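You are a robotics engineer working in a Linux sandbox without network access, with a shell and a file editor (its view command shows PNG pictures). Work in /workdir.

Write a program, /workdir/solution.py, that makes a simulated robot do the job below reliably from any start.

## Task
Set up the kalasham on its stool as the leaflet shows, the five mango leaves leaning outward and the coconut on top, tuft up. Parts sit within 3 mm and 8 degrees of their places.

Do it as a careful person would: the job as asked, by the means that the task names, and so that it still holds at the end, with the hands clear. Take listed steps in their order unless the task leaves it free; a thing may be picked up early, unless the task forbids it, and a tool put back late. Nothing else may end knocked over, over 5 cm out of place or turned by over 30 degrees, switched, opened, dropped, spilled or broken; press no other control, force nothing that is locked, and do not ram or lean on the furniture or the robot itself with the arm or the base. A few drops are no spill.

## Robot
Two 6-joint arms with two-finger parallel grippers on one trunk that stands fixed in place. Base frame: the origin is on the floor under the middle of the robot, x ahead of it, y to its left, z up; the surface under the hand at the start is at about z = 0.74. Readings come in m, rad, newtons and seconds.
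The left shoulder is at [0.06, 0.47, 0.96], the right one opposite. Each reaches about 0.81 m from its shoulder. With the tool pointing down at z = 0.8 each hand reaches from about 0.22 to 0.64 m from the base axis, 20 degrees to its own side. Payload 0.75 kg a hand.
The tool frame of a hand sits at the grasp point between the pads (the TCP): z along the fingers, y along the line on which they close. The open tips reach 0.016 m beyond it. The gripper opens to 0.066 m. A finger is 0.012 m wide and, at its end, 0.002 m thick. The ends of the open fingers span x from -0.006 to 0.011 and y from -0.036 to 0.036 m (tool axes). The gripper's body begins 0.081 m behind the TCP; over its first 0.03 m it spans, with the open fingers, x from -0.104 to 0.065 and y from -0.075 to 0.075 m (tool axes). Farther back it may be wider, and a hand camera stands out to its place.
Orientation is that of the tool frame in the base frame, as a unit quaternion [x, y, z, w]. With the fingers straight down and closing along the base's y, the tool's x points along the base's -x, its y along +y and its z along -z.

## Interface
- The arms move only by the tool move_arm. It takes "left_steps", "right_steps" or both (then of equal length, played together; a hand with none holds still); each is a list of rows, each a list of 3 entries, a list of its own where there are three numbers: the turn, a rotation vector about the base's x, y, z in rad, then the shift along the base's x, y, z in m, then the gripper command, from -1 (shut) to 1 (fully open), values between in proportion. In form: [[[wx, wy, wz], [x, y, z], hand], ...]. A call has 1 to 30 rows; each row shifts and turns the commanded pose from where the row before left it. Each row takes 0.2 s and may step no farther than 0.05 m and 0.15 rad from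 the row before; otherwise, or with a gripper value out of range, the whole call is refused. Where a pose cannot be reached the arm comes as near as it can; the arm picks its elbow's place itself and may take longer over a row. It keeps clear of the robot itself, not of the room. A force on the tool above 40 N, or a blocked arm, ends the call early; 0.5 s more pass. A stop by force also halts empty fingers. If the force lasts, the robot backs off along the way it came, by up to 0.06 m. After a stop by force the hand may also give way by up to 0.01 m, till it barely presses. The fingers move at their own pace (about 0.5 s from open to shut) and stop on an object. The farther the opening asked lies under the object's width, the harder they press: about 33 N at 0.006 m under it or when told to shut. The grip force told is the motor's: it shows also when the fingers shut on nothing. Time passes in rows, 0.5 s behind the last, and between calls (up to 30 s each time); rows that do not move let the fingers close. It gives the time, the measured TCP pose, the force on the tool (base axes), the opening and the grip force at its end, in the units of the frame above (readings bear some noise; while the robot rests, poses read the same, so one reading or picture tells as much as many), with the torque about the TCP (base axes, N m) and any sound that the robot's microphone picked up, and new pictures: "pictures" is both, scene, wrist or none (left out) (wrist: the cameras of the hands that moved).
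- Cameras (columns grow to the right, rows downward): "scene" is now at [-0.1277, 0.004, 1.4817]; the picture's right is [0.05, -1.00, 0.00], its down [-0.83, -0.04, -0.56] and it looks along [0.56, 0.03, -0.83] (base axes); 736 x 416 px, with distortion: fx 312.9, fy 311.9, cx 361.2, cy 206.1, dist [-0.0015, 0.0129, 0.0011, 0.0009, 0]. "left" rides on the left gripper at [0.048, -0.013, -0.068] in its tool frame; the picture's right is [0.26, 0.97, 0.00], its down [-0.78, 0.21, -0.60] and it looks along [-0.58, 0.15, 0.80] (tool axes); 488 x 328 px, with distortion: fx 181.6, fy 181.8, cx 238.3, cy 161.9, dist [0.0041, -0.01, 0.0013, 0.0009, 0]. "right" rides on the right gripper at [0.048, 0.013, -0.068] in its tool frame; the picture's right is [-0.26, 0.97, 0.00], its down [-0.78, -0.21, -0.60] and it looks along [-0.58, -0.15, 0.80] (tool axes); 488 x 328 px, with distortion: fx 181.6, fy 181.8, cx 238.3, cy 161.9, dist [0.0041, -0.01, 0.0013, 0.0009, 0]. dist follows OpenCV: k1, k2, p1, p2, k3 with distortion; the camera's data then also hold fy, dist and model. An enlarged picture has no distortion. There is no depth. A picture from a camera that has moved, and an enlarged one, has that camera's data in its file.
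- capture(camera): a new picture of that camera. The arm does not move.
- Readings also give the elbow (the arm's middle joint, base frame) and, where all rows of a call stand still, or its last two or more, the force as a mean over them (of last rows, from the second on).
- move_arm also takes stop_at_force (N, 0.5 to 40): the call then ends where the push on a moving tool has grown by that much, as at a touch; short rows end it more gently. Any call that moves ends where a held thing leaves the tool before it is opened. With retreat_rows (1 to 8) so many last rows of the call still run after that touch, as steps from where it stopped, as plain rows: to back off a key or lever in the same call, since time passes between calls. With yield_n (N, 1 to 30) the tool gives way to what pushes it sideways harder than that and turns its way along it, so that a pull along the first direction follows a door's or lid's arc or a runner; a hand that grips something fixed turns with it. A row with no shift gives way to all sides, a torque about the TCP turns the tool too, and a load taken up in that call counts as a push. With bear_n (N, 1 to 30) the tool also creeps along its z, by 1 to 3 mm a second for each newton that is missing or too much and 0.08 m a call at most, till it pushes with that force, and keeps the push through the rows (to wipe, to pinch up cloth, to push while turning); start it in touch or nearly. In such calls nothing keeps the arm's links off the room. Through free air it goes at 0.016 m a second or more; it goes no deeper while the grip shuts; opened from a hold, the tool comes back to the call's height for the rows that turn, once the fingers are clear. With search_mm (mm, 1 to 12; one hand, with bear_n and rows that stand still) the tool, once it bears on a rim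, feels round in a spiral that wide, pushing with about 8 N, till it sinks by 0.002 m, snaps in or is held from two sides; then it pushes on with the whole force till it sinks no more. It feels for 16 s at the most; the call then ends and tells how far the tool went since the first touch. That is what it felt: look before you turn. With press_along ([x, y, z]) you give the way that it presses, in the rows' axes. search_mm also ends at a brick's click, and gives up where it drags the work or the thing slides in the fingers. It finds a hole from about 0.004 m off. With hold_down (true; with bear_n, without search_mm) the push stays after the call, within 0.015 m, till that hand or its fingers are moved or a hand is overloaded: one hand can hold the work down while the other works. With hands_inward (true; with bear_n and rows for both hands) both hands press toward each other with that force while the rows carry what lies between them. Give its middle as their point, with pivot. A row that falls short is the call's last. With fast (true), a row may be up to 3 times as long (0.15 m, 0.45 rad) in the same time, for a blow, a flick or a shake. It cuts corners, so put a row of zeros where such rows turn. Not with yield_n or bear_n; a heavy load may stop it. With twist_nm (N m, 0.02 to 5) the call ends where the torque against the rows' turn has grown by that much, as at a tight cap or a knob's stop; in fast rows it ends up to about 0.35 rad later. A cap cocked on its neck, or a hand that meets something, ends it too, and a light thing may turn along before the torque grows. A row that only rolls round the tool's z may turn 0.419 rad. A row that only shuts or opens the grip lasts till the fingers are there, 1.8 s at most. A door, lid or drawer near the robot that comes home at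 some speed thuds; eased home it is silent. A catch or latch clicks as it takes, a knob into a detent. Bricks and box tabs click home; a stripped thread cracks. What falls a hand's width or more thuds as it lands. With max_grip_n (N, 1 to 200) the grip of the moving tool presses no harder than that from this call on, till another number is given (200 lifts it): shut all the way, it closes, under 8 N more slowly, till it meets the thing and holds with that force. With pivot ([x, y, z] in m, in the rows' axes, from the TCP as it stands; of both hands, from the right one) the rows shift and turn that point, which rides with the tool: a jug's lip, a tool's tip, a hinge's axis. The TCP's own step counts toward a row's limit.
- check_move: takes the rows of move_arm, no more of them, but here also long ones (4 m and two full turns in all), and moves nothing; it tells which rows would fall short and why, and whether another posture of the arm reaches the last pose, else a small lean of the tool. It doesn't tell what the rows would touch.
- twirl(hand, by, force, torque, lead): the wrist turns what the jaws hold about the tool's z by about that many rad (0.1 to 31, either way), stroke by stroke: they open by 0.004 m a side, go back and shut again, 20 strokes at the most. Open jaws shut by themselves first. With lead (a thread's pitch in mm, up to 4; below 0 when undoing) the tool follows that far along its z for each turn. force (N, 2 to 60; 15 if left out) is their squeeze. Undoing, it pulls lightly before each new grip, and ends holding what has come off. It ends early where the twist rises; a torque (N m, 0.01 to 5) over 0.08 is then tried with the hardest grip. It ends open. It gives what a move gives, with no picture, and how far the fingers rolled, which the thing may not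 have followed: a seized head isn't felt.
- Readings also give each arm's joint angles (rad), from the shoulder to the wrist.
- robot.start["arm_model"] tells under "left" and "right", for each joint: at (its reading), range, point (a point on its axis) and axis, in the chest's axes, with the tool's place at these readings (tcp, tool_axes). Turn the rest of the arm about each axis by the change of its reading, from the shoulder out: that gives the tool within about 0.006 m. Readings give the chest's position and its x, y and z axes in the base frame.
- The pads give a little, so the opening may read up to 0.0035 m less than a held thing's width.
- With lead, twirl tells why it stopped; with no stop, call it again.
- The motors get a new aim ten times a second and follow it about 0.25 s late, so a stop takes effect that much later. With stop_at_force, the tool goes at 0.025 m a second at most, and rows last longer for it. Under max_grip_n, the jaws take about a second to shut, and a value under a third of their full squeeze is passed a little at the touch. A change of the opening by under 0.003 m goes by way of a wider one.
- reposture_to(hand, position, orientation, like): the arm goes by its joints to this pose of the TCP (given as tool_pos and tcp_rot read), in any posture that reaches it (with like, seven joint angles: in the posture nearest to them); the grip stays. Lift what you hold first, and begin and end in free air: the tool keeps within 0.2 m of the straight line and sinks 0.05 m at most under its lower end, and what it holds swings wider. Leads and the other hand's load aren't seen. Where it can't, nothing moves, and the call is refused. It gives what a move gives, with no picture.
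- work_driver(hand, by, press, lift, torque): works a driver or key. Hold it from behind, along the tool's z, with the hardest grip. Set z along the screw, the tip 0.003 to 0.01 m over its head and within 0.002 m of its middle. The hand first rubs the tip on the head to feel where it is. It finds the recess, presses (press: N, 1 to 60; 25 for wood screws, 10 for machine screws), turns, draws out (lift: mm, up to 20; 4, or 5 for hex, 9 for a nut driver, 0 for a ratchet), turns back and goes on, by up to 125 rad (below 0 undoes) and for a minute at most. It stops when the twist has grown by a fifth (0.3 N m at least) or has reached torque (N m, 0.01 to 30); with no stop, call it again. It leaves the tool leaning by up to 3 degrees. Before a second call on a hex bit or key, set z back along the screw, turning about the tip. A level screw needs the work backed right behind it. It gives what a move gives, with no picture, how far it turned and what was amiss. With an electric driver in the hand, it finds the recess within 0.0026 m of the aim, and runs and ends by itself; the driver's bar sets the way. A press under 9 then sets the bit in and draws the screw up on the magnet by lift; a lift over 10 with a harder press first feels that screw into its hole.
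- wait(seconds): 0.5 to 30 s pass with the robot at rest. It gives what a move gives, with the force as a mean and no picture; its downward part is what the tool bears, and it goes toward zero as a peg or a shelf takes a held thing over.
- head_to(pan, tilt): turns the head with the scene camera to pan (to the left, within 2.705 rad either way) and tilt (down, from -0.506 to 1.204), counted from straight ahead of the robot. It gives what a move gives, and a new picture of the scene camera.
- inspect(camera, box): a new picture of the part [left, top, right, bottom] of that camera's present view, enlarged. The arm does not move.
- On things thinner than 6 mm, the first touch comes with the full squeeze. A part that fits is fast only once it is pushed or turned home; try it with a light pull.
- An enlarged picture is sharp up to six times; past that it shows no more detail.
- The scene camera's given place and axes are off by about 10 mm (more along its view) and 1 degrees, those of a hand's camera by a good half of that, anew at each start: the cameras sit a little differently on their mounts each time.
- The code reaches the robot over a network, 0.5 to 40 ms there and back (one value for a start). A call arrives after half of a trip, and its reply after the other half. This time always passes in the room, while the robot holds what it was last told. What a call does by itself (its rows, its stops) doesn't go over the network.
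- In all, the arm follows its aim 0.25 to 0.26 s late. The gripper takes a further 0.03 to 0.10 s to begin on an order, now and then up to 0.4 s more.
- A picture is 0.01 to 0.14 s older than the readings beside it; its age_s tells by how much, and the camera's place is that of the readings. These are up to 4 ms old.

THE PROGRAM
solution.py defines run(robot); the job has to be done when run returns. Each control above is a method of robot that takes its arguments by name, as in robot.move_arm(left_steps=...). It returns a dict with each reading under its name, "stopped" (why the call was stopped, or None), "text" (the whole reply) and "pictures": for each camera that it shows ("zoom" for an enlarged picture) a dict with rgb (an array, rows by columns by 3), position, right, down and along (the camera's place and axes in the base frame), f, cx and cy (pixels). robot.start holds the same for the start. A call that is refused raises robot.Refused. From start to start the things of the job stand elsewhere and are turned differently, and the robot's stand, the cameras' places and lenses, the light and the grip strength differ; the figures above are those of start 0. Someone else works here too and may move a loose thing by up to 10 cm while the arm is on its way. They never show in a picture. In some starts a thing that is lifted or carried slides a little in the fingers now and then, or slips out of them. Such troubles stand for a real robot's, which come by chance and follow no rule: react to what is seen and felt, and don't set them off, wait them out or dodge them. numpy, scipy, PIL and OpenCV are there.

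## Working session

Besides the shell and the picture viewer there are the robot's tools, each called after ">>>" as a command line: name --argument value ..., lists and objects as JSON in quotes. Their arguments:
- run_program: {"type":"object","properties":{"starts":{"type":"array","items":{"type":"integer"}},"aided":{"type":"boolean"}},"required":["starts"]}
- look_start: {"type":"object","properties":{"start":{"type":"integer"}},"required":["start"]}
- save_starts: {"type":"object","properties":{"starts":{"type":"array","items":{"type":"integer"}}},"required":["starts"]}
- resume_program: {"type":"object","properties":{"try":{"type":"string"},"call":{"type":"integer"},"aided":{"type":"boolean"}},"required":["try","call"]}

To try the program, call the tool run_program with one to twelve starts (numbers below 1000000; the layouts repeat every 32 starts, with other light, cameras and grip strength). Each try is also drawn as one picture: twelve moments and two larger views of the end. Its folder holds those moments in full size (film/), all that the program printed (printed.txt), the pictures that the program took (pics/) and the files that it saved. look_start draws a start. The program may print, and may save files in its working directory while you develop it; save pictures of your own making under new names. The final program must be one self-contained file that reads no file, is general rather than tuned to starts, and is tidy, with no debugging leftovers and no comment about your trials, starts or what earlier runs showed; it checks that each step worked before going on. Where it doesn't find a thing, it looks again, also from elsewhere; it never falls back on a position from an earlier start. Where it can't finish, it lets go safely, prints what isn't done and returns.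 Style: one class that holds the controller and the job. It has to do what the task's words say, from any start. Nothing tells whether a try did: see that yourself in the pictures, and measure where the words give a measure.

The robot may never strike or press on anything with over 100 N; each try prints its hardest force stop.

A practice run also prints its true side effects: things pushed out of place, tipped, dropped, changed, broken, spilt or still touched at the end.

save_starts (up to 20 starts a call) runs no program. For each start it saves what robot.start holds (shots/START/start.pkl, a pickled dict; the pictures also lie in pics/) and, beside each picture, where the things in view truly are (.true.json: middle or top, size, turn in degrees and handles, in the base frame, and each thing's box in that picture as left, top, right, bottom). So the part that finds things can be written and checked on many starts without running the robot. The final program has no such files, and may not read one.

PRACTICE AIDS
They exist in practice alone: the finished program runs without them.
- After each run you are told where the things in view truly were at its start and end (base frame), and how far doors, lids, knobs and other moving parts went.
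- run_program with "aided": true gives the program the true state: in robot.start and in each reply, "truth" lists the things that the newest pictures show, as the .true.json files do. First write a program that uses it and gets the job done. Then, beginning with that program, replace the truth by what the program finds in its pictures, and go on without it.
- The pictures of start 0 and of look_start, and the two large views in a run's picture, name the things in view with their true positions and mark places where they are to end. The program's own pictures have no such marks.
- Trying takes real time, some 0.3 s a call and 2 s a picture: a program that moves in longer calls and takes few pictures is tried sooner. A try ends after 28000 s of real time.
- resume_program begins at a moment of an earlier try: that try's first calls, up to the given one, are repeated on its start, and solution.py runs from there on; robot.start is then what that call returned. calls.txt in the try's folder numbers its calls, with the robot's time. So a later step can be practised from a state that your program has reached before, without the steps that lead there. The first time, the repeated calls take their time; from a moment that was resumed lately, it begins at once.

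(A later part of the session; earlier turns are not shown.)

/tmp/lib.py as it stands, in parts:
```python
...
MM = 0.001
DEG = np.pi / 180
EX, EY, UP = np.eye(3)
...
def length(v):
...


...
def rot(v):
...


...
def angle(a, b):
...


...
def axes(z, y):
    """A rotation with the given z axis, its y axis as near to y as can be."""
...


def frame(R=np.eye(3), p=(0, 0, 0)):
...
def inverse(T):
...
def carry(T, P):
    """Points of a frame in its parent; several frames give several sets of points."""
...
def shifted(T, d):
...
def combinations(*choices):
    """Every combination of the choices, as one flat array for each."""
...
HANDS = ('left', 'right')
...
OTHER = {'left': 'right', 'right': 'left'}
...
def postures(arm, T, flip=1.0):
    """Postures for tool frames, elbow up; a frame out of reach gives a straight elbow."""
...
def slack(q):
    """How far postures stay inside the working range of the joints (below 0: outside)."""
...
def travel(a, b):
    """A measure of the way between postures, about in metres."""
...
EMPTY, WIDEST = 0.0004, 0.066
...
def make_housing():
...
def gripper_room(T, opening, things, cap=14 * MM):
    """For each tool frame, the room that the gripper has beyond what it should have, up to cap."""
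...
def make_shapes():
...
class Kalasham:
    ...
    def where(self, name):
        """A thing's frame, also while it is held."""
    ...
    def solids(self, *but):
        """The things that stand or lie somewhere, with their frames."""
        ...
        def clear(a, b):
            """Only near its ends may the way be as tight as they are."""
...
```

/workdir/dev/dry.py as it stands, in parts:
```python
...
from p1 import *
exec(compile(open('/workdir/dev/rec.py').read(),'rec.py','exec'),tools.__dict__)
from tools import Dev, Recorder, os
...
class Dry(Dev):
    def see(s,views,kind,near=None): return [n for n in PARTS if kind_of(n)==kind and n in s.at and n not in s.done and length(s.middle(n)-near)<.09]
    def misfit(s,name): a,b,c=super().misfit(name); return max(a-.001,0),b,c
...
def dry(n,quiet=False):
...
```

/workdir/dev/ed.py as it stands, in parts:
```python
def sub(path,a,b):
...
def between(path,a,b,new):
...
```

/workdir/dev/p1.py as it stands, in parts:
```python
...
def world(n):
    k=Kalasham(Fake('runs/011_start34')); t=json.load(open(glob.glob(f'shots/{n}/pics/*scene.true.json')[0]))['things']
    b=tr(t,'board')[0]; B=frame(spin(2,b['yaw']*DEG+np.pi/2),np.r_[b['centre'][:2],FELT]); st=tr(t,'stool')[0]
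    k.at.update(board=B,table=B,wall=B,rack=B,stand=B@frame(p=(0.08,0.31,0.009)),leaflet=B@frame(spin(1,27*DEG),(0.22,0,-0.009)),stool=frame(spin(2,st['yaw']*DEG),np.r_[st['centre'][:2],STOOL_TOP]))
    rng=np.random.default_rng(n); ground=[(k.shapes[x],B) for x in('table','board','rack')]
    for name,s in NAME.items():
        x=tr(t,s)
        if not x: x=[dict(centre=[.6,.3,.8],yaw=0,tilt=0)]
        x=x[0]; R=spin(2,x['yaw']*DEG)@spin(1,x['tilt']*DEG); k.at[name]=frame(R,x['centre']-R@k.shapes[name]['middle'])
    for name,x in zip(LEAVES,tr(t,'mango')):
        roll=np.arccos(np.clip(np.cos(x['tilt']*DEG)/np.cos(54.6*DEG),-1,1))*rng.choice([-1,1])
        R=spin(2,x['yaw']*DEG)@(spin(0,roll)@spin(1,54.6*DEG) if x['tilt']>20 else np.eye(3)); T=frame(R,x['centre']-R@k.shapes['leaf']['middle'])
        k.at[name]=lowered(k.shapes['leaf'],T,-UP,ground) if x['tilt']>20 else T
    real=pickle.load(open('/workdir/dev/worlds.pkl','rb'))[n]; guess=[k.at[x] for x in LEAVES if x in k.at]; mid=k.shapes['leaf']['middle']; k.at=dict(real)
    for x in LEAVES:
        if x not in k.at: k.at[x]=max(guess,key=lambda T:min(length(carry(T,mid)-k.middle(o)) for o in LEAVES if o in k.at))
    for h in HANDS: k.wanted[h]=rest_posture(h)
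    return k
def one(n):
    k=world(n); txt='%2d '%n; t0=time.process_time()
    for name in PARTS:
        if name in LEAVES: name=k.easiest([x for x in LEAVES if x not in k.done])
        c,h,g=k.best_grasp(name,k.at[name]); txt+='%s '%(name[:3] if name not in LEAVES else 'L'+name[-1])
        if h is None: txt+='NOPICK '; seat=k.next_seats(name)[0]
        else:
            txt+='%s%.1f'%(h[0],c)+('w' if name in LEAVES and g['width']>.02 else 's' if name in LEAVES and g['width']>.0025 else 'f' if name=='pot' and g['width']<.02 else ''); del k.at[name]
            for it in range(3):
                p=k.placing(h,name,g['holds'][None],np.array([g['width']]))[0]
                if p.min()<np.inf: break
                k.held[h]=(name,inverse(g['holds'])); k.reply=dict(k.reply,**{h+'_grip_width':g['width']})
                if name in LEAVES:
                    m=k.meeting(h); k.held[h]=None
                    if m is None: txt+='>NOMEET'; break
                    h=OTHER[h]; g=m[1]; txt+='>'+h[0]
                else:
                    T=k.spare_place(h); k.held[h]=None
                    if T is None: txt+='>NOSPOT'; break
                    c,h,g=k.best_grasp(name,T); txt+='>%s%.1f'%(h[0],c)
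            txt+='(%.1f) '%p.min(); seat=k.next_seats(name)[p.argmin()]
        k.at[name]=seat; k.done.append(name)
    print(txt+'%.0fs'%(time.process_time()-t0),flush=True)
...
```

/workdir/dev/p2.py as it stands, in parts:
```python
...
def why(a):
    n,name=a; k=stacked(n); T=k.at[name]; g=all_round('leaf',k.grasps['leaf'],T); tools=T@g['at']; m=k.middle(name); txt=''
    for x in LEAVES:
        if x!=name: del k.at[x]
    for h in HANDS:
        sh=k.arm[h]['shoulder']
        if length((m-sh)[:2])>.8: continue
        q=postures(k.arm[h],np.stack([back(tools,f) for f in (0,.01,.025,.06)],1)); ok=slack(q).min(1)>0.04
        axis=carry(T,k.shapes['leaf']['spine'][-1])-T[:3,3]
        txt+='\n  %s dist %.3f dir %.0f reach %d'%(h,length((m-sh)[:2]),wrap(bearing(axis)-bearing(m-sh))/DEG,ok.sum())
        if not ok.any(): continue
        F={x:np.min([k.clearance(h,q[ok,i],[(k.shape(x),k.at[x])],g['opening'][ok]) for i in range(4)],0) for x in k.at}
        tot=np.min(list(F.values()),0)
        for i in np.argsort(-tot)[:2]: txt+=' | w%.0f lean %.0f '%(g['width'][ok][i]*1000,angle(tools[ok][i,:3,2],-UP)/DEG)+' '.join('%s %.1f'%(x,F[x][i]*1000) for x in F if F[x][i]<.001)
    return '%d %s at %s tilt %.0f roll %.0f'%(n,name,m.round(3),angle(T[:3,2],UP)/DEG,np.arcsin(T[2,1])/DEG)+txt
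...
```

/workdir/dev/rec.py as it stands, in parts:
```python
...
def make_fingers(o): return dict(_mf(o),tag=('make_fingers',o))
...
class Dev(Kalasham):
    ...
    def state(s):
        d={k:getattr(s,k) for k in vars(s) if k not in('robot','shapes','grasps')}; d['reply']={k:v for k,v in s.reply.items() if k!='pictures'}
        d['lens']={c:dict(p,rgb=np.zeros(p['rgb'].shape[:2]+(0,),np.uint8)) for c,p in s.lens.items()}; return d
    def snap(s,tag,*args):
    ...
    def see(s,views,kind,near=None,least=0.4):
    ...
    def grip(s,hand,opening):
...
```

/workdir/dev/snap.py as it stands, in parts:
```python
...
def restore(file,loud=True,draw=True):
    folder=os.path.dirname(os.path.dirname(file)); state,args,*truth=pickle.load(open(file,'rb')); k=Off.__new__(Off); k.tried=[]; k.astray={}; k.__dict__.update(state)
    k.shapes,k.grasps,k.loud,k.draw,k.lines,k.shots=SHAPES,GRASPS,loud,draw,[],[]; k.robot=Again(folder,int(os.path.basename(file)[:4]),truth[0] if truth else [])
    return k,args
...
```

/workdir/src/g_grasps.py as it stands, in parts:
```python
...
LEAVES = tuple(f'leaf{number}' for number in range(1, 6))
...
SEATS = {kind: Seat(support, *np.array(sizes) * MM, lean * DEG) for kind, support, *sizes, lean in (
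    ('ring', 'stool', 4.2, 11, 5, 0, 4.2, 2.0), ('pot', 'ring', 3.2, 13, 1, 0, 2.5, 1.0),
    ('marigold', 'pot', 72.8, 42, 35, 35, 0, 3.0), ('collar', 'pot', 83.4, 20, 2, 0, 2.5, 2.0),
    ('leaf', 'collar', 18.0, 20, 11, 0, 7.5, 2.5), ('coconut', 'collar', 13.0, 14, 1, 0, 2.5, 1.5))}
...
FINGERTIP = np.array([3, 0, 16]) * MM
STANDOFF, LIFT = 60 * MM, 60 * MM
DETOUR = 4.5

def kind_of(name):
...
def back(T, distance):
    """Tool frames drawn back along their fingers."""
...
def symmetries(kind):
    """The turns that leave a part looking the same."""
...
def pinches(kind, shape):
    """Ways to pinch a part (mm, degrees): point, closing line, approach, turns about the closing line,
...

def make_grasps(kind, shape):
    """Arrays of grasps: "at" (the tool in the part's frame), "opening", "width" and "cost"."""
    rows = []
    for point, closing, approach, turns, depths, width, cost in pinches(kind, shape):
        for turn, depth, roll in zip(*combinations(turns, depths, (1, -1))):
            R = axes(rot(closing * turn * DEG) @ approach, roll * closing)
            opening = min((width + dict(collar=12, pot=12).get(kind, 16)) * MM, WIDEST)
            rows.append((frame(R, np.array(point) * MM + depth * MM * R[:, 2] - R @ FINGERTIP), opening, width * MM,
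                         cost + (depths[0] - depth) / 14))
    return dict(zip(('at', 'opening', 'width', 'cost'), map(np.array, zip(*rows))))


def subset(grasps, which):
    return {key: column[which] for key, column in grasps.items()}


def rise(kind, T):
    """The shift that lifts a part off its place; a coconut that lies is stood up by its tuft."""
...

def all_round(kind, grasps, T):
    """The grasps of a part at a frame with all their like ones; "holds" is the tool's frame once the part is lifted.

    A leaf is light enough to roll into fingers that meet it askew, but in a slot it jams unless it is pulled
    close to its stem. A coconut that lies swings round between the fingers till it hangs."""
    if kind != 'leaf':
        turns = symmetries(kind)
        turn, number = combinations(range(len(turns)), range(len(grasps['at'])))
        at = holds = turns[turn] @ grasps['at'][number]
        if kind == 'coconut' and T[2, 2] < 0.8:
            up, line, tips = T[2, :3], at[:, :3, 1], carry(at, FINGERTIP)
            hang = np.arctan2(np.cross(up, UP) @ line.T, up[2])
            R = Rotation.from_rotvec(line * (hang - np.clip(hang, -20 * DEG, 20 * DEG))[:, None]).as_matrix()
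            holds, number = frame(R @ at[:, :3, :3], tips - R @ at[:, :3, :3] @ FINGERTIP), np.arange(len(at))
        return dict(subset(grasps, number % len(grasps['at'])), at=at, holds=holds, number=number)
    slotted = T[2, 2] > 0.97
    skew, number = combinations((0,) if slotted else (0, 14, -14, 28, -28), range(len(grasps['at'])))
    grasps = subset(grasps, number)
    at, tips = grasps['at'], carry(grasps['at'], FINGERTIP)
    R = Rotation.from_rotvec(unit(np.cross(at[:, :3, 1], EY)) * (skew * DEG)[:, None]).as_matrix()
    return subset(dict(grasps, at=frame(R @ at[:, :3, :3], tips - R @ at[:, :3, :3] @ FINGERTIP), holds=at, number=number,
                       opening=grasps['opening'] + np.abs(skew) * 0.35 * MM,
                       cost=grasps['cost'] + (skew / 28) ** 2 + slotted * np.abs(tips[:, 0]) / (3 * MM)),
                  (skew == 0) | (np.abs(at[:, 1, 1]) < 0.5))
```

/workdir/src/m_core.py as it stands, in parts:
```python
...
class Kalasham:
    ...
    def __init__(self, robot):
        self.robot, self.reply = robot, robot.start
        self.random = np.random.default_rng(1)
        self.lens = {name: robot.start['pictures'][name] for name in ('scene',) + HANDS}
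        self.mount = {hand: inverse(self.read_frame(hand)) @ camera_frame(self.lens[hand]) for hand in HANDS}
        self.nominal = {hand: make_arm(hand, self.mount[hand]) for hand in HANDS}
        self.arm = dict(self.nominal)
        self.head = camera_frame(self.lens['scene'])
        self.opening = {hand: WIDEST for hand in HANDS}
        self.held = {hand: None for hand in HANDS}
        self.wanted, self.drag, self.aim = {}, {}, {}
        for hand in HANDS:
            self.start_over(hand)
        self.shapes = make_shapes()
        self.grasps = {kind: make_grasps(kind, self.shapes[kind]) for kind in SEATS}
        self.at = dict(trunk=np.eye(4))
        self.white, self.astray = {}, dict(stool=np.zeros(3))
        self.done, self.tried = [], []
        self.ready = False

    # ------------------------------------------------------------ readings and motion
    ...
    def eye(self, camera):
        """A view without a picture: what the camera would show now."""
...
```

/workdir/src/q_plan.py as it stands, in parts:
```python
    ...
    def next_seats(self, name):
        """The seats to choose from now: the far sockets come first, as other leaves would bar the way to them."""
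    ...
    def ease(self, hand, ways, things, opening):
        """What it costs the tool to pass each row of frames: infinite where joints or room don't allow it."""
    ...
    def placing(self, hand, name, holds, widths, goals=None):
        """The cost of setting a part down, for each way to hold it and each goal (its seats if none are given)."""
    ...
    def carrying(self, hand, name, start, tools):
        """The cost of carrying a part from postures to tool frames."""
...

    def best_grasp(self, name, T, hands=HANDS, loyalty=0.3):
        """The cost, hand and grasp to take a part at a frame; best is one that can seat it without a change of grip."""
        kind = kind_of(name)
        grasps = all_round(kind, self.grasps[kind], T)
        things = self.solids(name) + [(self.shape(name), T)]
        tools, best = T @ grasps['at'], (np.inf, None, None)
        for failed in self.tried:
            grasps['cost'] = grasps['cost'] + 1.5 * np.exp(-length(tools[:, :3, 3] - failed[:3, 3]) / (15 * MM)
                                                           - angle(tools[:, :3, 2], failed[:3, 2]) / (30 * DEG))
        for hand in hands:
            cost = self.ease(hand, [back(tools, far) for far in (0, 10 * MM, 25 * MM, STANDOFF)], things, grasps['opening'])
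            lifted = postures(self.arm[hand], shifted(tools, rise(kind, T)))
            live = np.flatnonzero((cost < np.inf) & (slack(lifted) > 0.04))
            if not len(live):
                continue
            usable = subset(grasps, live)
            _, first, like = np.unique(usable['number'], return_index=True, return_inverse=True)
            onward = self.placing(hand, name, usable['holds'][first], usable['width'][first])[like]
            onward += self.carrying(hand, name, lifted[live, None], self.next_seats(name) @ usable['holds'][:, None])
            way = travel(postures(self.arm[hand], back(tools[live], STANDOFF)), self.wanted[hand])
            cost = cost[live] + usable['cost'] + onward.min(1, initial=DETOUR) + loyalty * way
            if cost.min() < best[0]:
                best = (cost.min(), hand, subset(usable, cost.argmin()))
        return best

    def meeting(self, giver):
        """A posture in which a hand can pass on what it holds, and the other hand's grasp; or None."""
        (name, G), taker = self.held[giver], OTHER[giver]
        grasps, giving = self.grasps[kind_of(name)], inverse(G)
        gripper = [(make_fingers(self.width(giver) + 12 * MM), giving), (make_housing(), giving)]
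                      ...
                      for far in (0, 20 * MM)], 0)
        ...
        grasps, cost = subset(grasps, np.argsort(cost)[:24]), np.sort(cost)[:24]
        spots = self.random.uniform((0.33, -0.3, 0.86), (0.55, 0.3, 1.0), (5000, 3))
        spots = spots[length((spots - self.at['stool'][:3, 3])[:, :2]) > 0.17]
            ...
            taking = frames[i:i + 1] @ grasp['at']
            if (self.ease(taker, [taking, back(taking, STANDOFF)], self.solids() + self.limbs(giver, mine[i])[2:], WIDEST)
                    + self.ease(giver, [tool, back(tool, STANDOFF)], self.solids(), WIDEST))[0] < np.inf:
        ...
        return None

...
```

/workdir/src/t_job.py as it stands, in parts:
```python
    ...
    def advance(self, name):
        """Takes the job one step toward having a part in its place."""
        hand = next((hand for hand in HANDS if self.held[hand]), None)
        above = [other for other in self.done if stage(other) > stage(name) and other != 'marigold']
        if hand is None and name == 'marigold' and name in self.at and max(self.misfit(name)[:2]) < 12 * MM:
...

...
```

```bash
cd /workdir; export OMP_NUM_THREADS=1 OPENBLAS_NUM_THREADS=1; cat > /tmp/ed5.py <<'E'
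import sys; sys.path.insert(0,'/workdir/dev')
from ed import *
between('g_grasps.py',"def all_round(",None,'''def swivelled(at, turns):
    """Tool frames turned about their fingertips."""
    R = Rotation.from_rotvec(turns).as_matrix() @ at[:, :3, :3]
    return frame(R, carry(at, FINGERTIP) - R @ FINGERTIP)


def all_round(kind, grasps, T):
    """The grasps of a turned part at a frame with all their like ones; "holds" is the tool's frame once the part is
    lifted, and "number" is the same for those that hold it alike.

    A coconut that lies is taken across its tuft, and swings round between the fingers till it hangs."""
    turns, lies = symmetries(kind), kind == 'coconut' and T[2, 2] < 0.8
    turn, number = combinations(range(len(turns)), range(len(grasps['at'])))
    at = turns[turn] @ grasps['at'][number]
    grasps = dict(subset(grasps, number), at=at, holds=at, number=number)
    if not lies:
        return grasps
    up, line = T[2, :3], at[:, :3, 1]
    hang = np.arctan2(np.cross(up, UP) @ line.T, up[2])
    holds = swivelled(at, line * (hang - np.clip(hang, -15 * DEG, 15 * DEG))[:, None])
    return subset(dict(grasps, holds=holds, number=np.arange(len(at)), cost=grasps['cost'] + 2 * np.abs(line @ up)),
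                  np.abs(at[:, 2, 2]) < 0.55)


def askew(shape, grasps, T):
    """The grasps of a leaf at a frame, also turned about its rib; "base" is the grasp that each comes from.

    Pinched on its faces a leaf rolls into the fingers; by its rims it stays as it is. In a slot it jams unless it
    is pulled close to its stem."""
    slotted = T[2, 2] > 0.97
    skew, base = combinations((0,) if slotted else (0, 13, -13, 26, -26, 39, -39, 52, -52), range(len(grasps['at'])))
    grasps = subset(grasps, base)
    tips, rolls = carry(grasps['at'], FINGERTIP), np.abs(grasps['at'][:, 1, 1]) < 0.5
    rib = np.where(tips[:, 2:] < shape['spine'][0, 2], UP, shape['along'][cKDTree(shape['spine']).query(tips)[1]])
    at = swivelled(grasps['at'], rib * (skew * DEG)[:, None])
    return subset(dict(grasps, at=at, holds=np.where(rolls[:, None, None], grasps['at'], at), base=base,
                       number=np.where(rolls, base, np.arange(len(at))),
                       opening=grasps['opening'] + rolls * np.abs(skew) * 0.35 * MM,
                       cost=grasps['cost'] + (skew / np.where(rolls, 30, 20)) ** 2 + slotted * np.abs(tips[:, 0]) / (3 * MM)),
                  rolls | (np.abs(skew) < 30))


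def crowding(grasps, at, width):
    """What it costs to take each grasp of a part that another gripper holds: infinite if they would touch."""
    gripper = [(make_fingers(width + 12 * MM), at), (make_housing(), at)]
    free = np.min([gripper_room(back(grasps['at'], far), grasps['opening'], gripper) for far in (0, 20 * MM)], 0)
    return np.where(free > 4 * MM, np.exp(1 - np.abs(free) / (4 * MM)), np.inf)

''')
between('g_grasps.py',"def make_grasps(","def subset",'''def make_grasps(kind, shape):
    """Arrays of grasps: "at" (the tool in the part's frame), "opening", "width" and "cost"."""
    rows = []
    for point, closing, approach, turns, depths, width, cost in pinches(kind, shape):
        for turn, depth, roll in zip(*combinations(turns, depths, (1, -1))):
            R = axes(rot(closing * turn * DEG) @ approach, roll * closing)
            opening = min((width + dict(collar=12, pot=12).get(kind, 16)) * MM, WIDEST)
            rows.append((frame(R, np.array(point) * MM + depth * MM * R[:, 2] - R @ FINGERTIP), opening, width * MM,
                         cost + (depths[0] - depth) / 14))
    grasps = dict(zip(('at', 'opening', 'width', 'cost'), map(np.array, zip(*rows))))
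    free = [gripper_room(back(grasps['at'], far), grasps['opening'], [(shape, np.eye(4))]) for far in (0, 20 * MM)]
    return subset(grasps, np.min(free, 0) > 2 * MM * (kind == 'leaf'))


''')
between('q_plan.py',"    def best_grasp(","        spots = self.random.uniform((0.33",'''    def relaying(self, hand, name):
        """For each grasp of a leaf in a hand, the cost of having it seated by way of the other hand."""
        grasps = self.grasps['leaf']
        if hand not in self.relays:
            direct = grasps['cost'] + self.placing(OTHER[hand], name, grasps['at'], grasps['width']).min(1)
            good = np.flatnonzero(direct < np.inf)
            good = good[np.argsort(direct[good])][::len(good) // 40 + 1]
            self.crowds.update({i: crowding(grasps, grasps['at'][i], grasps['width'][i]) for i in good if i not in self.crowds})
            self.relays[hand] = np.min([np.full(len(direct), DETOUR + 2)] + [direct[i] + self.crowds[i] for i in good], 0)
        return DETOUR + self.relays[hand]

    def best_grasp(self, name, T, hands=HANDS, loyalty=0.3):
        """The cost, hand and grasp to take a part at a frame; best is one that can seat it without a change of grip."""
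        kind, shape = kind_of(name), self.shape(name)
        grasps = askew(shape, self.grasps[kind], T) if kind == 'leaf' else all_round(kind, self.grasps[kind], T)
        things = self.solids(name) + [(shape, T)]
        tools, best = T @ grasps['at'], (np.inf, None, None)
        for failed in self.tried:
            grasps['cost'] = grasps['cost'] + 1.5 * np.exp(-length(tools[:, :3, 3] - failed[:3, 3]) / (15 * MM)
                                                           - angle(tools[:, :3, 2], failed[:3, 2]) / (30 * DEG))
        for hand in hands:
            cost = self.ease(hand, [back(tools, far) for far in (0, 10 * MM, 25 * MM, STANDOFF)], things, grasps['opening'])
            lifted = postures(self.arm[hand], shifted(tools, rise(kind, T)))
            live = np.flatnonzero((cost < np.inf) & (slack(lifted) > 0.04))
            if not len(live):
                continue
            usable = subset(grasps, live)
            _, first, like = np.unique(usable['number'], return_index=True, return_inverse=True)
            onward = self.placing(hand, name, usable['holds'][first], usable['width'][first])[like]
            onward += self.carrying(hand, name, lifted[live, None], self.next_seats(name) @ usable['holds'][:, None])
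            onward = np.minimum(onward.min(1), self.relaying(hand, name)[usable['base']] if kind == 'leaf' else DETOUR)
            way = travel(postures(self.arm[hand], back(tools[live], STANDOFF)), self.wanted[hand])
            cost = cost[live] + usable['cost'] + onward + loyalty * way
            if cost.min() < best[0]:
                best = (cost.min(), hand, subset(usable, cost.argmin()))
        return best

    def meeting(self, giver):
        """A posture in which a hand can pass on the leaf that it holds, and the other hand's grasp; or None."""
        (name, G), taker = self.held[giver], OTHER[giver]
        grasps, giving = self.grasps['leaf'], inverse(G)
        cost = grasps['cost'] + crowding(grasps, giving, self.width(giver))
        cost += np.minimum(self.placing(taker, name, grasps['at'], grasps['width']).min(1), self.relaying(taker, name))
        grasps, cost = subset(grasps, np.argsort(cost)[:24]), np.sort(cost)[:24]
''')
sub('q_plan.py',"""            if (self.ease(taker, [taking""","""            if (total[i, j] + self.ease(taker, [taking""")
sub('m_core.py',"        self.done, self.tried = [], []\n","        self.done, self.tried = [], []\n        self.relays, self.crowds = {}, {}\n")
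sub('t_job.py',"""        hand = next((hand for hand in HANDS if self.held[hand]), None)
        above""","""        self.relays.clear()
        hand = next((hand for hand in HANDS if self.held[hand]), None)
        above""")
sub('g_grasps.py',"DETOUR = 4.5","DETOUR = 4.0")
sub('/workdir/dev/p1.py',"        if name in LEAVES: name=k.easiest","        k.relays.clear()\n        if name in LEAVES: name=k.easiest")
sub('/workdir/dev/p1.py',"'f' if name=='pot' and g['width']<.02 else '')","'f' if name=='pot' and g['width']<.02 else '')+('/%.0f'%(angle(g['at'][:3,1],k.grasps['leaf']['at'][g['base']][:3,1])/DEG) if name in LEAVES else '')")
sub('/workdir/dev/p2.py',"all_round('leaf',k.grasps['leaf'],T)","askew(k.shapes['leaf'],k.grasps['leaf'],T)")
sub('/workdir/dev/snap.py',"k.astray={};","k.astray={}; k.relays={}; k.crowds={};")
sub('/workdir/dev/rec.py',"not in('robot','shapes','grasps')","not in('robot','shapes','grasps','crowds')")
sub('/workdir/dev/dry.py',"def see(s,views,kind,near=None)","def see(s,views,kind,near=None,least=0)")
E
python3 /tmp/ed5.py; python3 - <<'E'
import sys; sys.path.insert(0,'/workdir/dev')
from tools import *
S=make_shapes(); print({k:len(make_grasps(k,S[k])['at']) for k in SEATS})
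E
time python3 dev/p1.py 2>&1 | sort -n | sed 's/rin.*col [^ ]* //'
```

```text
{'ring': 28, 'pot': 26, 'marigold': 160, 'collar': 78, 'leaf': 448, 'coconut': 32}
 0 L4 r1.8w/0(0.2) L5 r6.8/13>l(0.3) L2 r3.4/39(0.0) L3 r4.4w/26(0.3) L1 r14.0w/0>l(0.7) coc l0.5(0.0) 11s
 1 L5 r0.8/0(0.1) L1 r2.1w/0(0.1) L2 l2.5/26(0.3) L3 r4.3/39(0.5) L4 r12.1w/13>l>r(0.0) coc l4.5>r0.4(0.0) 13s
 2 L4 r1.8w/0(0.2) L3 r2.6w/13(0.3) L5 r1.6/13(0.1) L1 r3.3/39(0.0) L2 r12.9/26>l>r(0.0) coc l0.9(0.1) 10s
 3 L5 r1.5/13(0.0) L3 r1.8w/0(0.1) L2 r1.6w/0(0.0) L1 r2.5w/13(0.0) L4 r11.3w/0>l>r(0.1) coc NOPICK 10s
 4 L5 r1.1/13(0.1) L2 r1.6w/0(0.2) L1 r2.4w/13(0.4) L4 r4.9/52(0.1) L3 r9.0s/0>l(1.5) coc l1.5(0.3) 11s
 5 L5 r1.0/0(0.1) L2 r1.7w/0(0.2) L4 r1.7/13(0.5) L3 r3.3/39(0.1) L1 r6.5w/0>l(0.0) coc l0.8(0.0) 13s
 6 L4 r1.2/13(0.1) L5 r2.1w/13(0.0) L1 r1.8/13(0.0) L3 r4.0w/26(0.0) L2 r5.4/52(0.6) coc l0.5(0.1) 9s
 7 L3 r1.5w/0(0.1) L4 r6.3/13>l(0.1) L1 r1.0/13(0.1) L2 r2.7/13(0.8) L5 r6.8/26>l(0.2) coc l0.5(0.0) 14s
 8 L2 r2.1/13(0.0) L1 r1.8w/0(0.1) L3 r0.5/0(0.1) L4 r2.1w/0(0.3) L5 r4.5/52(0.2) coc l4.3>r0.4(0.0) 12s
 9 L3 r1.2/0(0.1) L1 r1.6w/0(0.2) L5 r1.4/13(0.1) L2 r1.6/26(0.1) L4 r6.2/26>l(0.0) coc l0.7(0.1) 11s
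10 L3 r1.9/13(0.3) L5 r2.3w/0(0.1) L1 r2.5/26(0.1) L2 r3.1/26(0.3) L4 r8.1s/13>l(0.0) coc NOPICK 10s
11 L5 r1.3/13(0.1) L3 r2.1w/0(0.2) L4 r2.8/26(0.1) L1 r6.5w/13>l(0.1) L2 NOPICK coc l0.9(0.3) 9s
12 L3 r1.1/0(0.1) L1 r2.4w/0(0.1) L4 r0.6/0(0.0) L5 r2.1/13(0.5) L2 r2.7/13(0.5) coc l0.6(0.0) 10s
13 L4 r1.2/0(0.2) L3 r2.8w/13(0.7) L5 r1.3/0(0.1) L2 r3.3/39(0.3) L1 l5.6/52(1.0) coc l0.7(0.0) 13s
14 L1 r1.3/13(0.1) L3 r3.8w/26(0.3) L5 r3.0/39(0.0) L2 r7.1s/13>l(0.0) L4 r8.4w/26>l(0.0) coc l0.4(0.1) 13s
15 L3 r1.6w/0(0.2) L1 r2.9/39(0.1) L2 r1.4/13(0.0) L4 l3.0/39(0.0) L5 r12.7s/13>l>r(0.0) coc l1.6(0.4) 13s
16 L5 r1.2/0(0.1) L4 l1.9/13(0.2) L1 r3.5w/26(0.1) L3 r6.0w/0>l(0.1) L2 r11.6w/0>l>r(0.1) coc l0.9(0.1) 12s
17 L1 r2.1/13(0.1) L3 r2.4w/13(0.1) L4 r1.5/0(0.0) L2 r6.0/13>l(0.0) L5 r7.4w/13>l(0.4) coc l0.5(0.1) 10s
18 L1 r1.5/13(0.2) L3 r1.7w/0(0.1) L5 r1.1/0(0.0) L4 r2.8/26(0.3) L2 r6.5w/13>l(0.0) coc l1.1(0.4) 9s
19 L5 r1.7w/0(0.2) L1 r2.1w/13(0.2) L3 r1.1/0(0.0) L2 r3.4/39(0.1) L4 r8.3s/0>l(1.5) coc l0.6(0.0) 11s
20 L3 r1.2/0(0.1) L2 r2.2w/13(0.3) L4 r2.6/26(0.1) L1 r4.2/39(0.7) L5 r9.6/52>l(0.0) coc l0.3(0.0) 9s
21 L3 r1.1/13(0.1) L5 r1.6w/0(0.2) L2 l4.3w/26(0.0) L4 l6.0/13>r(0.0) L1 r7.7s/13>l(0.0) coc l1.2(0.0) 14s
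22 L3 r1.7w/0(0.0) L2 r3.7w/26(0.0) L4 r0.7/0(0.0) L1 r6.1/52(0.8) L5 r8.0/26>l(0.9) coc l0.5(0.0) 11s
23 L4 r1.2/0(0.1) L1 r1.7w/0(0.3) L2 r1.0/0(0.0) L3 r7.0/39>l(0.1) L5 NOPICK coc l4.6>r0.5(0.0) 14s
24 L3 r1.6w/0(0.1) L4 r2.1/13(0.1) L5 r2.3/26(0.1) L2 r2.9w/13(0.0) L1 r4.3/39(0.6) coc l0.6(0.0) 15s
25 L2 r1.9w/0(0.1) L1 r2.6w/0(0.5) L3 r0.7/0(0.1) L5 r2.3w/0(0.1) L4 r5.0w/26(0.7) coc NOPICK 16s
26 L3 r1.6w/0(0.2) L2 r2.3w/13(0.1) L5 r1.2/0(0.1) L1 r2.7/13(0.4) L4 r11.8w/0>l>r(0.0) coc l4.3>r0.5(0.0) 16s
27 L2 r1.9/13(0.1) L3 r5.1w/26(1.1) L5 r1.5/13(0.1) L1 l2.3/26(0.2) L4 NOPICK coc NOPICK 13s
28 L3 r2.2w/0(0.6) L4 r6.9/13>l(0.3) L5 r1.7/26(0.2) L2 r2.1/13(0.2) L1 r9.0/26>l(1.5) coc l0.7(0.0) 14s
29 L3 r1.5w/0(0.1) L2 r4.6/0(0.1) L4 r1.2/13(0.1) L1 r3.4/26(0.3) L5 r7.2/13>l(0.6) coc l0.7(0.1) 10s
30 L5 r1.0/0(0.2) L2 r2.2w/13(0.3) L1 l2.5/26(0.1) L3 r4.6/39(0.3) L4 r11.7w/0>l>r(0.0) coc l0.8(0.1) 12s
31 L2 r2.3w/13(0.1) L1 r3.6w/26(0.1) L4 r2.1/26(0.1) L3 r2.1/13(0.0) L5 r6.2/52(0.4) coc l0.5(0.0) 9s
real	3m28.033s
user	6m40.536s
sys	0m7.841s
```

```bash
cd /workdir && ls && wc -l src/* && cat dev/build.sh && ls dev runs
```

```text
dev
pics
runs
shots
solution.py
src
start0
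   120 src/a_math.py
    70 src/b_arm.py
   352 src/c_solids.py
   246 src/d_vision.py
   111 src/e_dots.py
   260 src/f_find.py
   152 src/g_grasps.py
   179 src/m_core.py
   125 src/n_route.py
    56 src/o_calib.py
   189 src/p_look.py
   138 src/q_plan.py
   294 src/r_skills.py
   142 src/t_job.py
     6 src/z_run.py
  2440 total
#!/bin/sh
# usage: dev/build.sh [experiment]   (no argument: the final program)
cd /workdir
if [ -n "$1" ]; then cat src/[a-y]_*.py dev/rec.py dev/$1.py > solution.py; else cat src/[a-z]_*.py > solution.py; fi
python3 -c "compile(open('solution.py').read(),'solution.py','exec')"
dev:
a4.py
base.py
brief.sh
build.sh
c1.pkl
c1.py
c2.py
c3.py
c4.pkl
c4.py
c5.py
c6.py
c7.py
cal.pkl
cal0.py
cal1.py
cal2.py
cal3.py
cal4.py
cal5.py
dots.py
dry.py
e1.py
e2.py
e3.py
e4.py
e5.py
ed.py
f1.py
f2.py
f3.py
fake.py
fits.py
g1.py
g2.py
g3.py
g4.py
g5.py
g6.py
geo.pkl
geo0.py
grip.pkl
log.sh
mont.py
off.py
p1.py
p2.py
rec.py
refit.py
s1.py
s2.py
s3.py
snap.py
surv.pkl
t1.py
t2.py
t3.py
t4.py
tools.py
w1.py
worlds.pkl

runs:
001_start0
004_start0
005_start0
006_start0
006_start22
006_start25
007_start3
008_start0
008_start22
009_start32
009_start33
009_start34
009_start35
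009_start36
009_start37
009_start38
009_start39
009_start40
009_start41
009_start42
009_start43
010_start32
010_start33
011_start34
011_start39
012_start32
012_start37
012_start39
012_start41
013_start32
013_start37
013_start39
013_start41
014_start32
014_start37
014_start39
014_start41
015_start32
015_start34
015_start37
015_start39
015_start41
015_start44
016_start32
016_start34
016_start37
016_start39
016_start41
016_start44
017_start39
018_start32
018_start37
018_start39
018_start44
019_start61
019_start64
019_start65
019_start68
020_start67
020_start70
020_start72
020_start74
020_start75
020_start77
020_start78
020_start79
020_start80
020_start81
020_start82
020_start83
021_start66
021_start84
021_start85
021_start86
021_start87
021_start88
021_start89
021_start90
021_start91
021_start92
021_start94
021_start95
```

```bash
cd /workdir && cat src/t_job.py src/z_run.py && cat dev/t1.py
```

```text
    # ------------------------------------------------------------ the job

    def on_stool(self, name):
        return length((self.middle(name) - self.at['stool'][:3, 3])[:2]) < 0.1 and self.middle(name)[2] > self.at['stool'][2, 3]

    def easiest(self, names):
        return min(names, key=lambda name: self.best_grasp(name, self.at[name])[0]) if len(names) > 1 else names[0]

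    def fetch(self, name):
        """Gets the part, or one like it, into a hand."""
        alike = [other for other in PARTS if kind_of(other) == kind_of(name) and other not in self.done]
        if not any(other in self.at for other in alike):
            self.search(name)
        known = [other for other in alike if other in self.at]
        known = [other for other in known if self.on_stool(other)] or self.locate(self.easiest(known))
        if not known:
            raise Setback(f'the {kind_of(name)} is not where it was')
        self.take(self.easiest(known))

    def advance(self, name):
        """Takes the job one step toward having a part in its place."""
        self.relays.clear()
        hand = next((hand for hand in HANDS if self.held[hand]), None)
        above = [other for other in self.done if stage(other) > stage(name) and other != 'marigold']
        if hand is None and name == 'marigold' and name in self.at and max(self.misfit(name)[:2]) < 12 * MM:
            return self.centre_marigold()
        if hand is None:
            return self.take(above[-1]) if above else self.fetch(name)
        held, G = self.held[hand]
        if stage(held) != stage(name):
            return self.put_down(hand)
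        seats = self.next_seats(held)
        cost, = self.placing(hand, held, inverse(G)[None], np.array([self.width(hand)]))
        cost += self.carrying(hand, held, self.wanted[hand], seats @ inverse(G))
        seat = seats[cost.argmin()]
        if cost.min() == np.inf:
            if held not in LEAVES or not self.pass_over(hand):
                self.put_down(hand)
        elif self.bring(hand, seat):
            posts = self.posts_for(hand, seat)
            self.place(hand, seat, posts)
            self.done.append(held)
            if not self.seated(held, posts):
                raise Setback(f'the {kind_of(held)} does not sit well')

    def judge(self, name, views):
        """Measures a part that should be in its place. Gives whether it sits well, or None if it isn't there."""
        support = SEATS[kind_of(name)].support
        if support not in self.at:
            return None
        self.at[name] = self.seat_for(name)
        shown = [outline(view, self.shape(name), self.at[name])[0] for view in self.veiled(views, name)]
        if sum(map(len, shown)) < 45:
            return True
        if name == 'collar':
            self.at[name] = best_turn(self.shape(name), self.at[name], np.arange(-36, 36, 9), self.veiled(views, name)[:1])['T']
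        if self.measure(paired(name, 2.5 * MM, 4 * DEG), self.veiled(views, name, support), 5)[0] > SURE:
            return self.sits_well(name)
        return None

    def review(self):
        """Measures the stool and all that stands on it; what is amiss in three looks counts as not done."""
        free = [hand for hand in HANDS if not self.held[hand]]
        for hand in free:
            self.rest(hand)
        self.follow_stool()
        doubtful, askew = sorted(self.done, key=stage), {}
        for _ in range(3):
            if not doubtful:
                break
            hand = max(free, key=lambda hand: SIDE[hand] * self.at['stool'][1, 3] + self.random.uniform(0, 0.1))
            top = [name for name in doubtful if stage(name) >= stage(doubtful[-1]) - 1]
            posts = self.lookouts(hand, [(self.shape(name), self.at[name]) for name in top],
                                  np.mean([self.at[name][:3, 3] for name in top], 0),
                                  self.solids(*top) + self.limbs(OTHER[hand]) + self.loads())
            views = self.looks(posts, np.vstack([self.extent(name) for name in ['stool'] + self.done]))
            self.rest(hand)
            for name in list(doubtful):
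                verdict = self.judge(name, views)
                if verdict:
                    doubtful.remove(name)
                elif verdict is not None:
                    askew[name] = self.at[name]
        for name in doubtful:
            self.done.remove(name)
            del self.at[name]
            if name in askew:
                self.at[name] = askew[name]

    def recover(self):
        """After a setback: finds out what the hands still hold and what still stands."""
        for hand in HANDS:
            if self.width(hand) < EMPTY:
                self.held[hand] = None
        if all(self.held.values()):
            giver = min(HANDS, key=self.width)
            self.let_go(giver, self.width(giver) + 12 * MM)
        for hand in HANDS:
            if self.held[hand]:
                self.rest(OTHER[hand])
                self.rest(hand)
                self.check_load(hand)
        self.review()

    def work(self):
        """Goes on till all sits well, or till it has been set back too often."""
        setbacks, shaken, reviewed = 0, False, set()
        for _ in range(150):
            try:
                todo = [name for name in PARTS if name not in self.done]
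                if not self.ready:
                    self.prepare()
                elif shaken:
                    self.recover()
                    shaken, reviewed = False, set(self.done)
                elif todo in ([], ['coconut']) and reviewed != set(self.done):
                    self.review()
                    reviewed = set(self.done)
                elif todo:
                    self.advance(todo[0])
                else:
                    break
            except (Setback, LookupError, ValueError) as setback:
                self.report(f'Setback: {setback}.')
                setbacks, shaken = setbacks + 1, self.ready
                if setbacks > self.patience:
                    break

    def finish(self):
        """Puts down what the hands still hold, takes them clear and tells how far the job has got."""
        for hand in HANDS:
            for _ in range(3):
                with suppress(Setback):
                    if self.held[hand]:
                        self.put_down(hand)
                    self.rest(hand)
                    break
        missing = [name for name in PARTS if name not in self.done]
        self.report('Not in place: ' + ', '.join(missing) + '.' if missing else 'The kalasham is set up.')

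    def report(self, text):
        print(text)


def run(robot):
    job = Kalasham(robot)
    job.work()
    job.finish()
def run(robot):
    k=Dev(Recorder(robot)); t0=time.process_time(); k.patience=5
    k.work(); k.finish(); k.say('cpu',time.process_time()-t0); print(len(k.done),'done')
```

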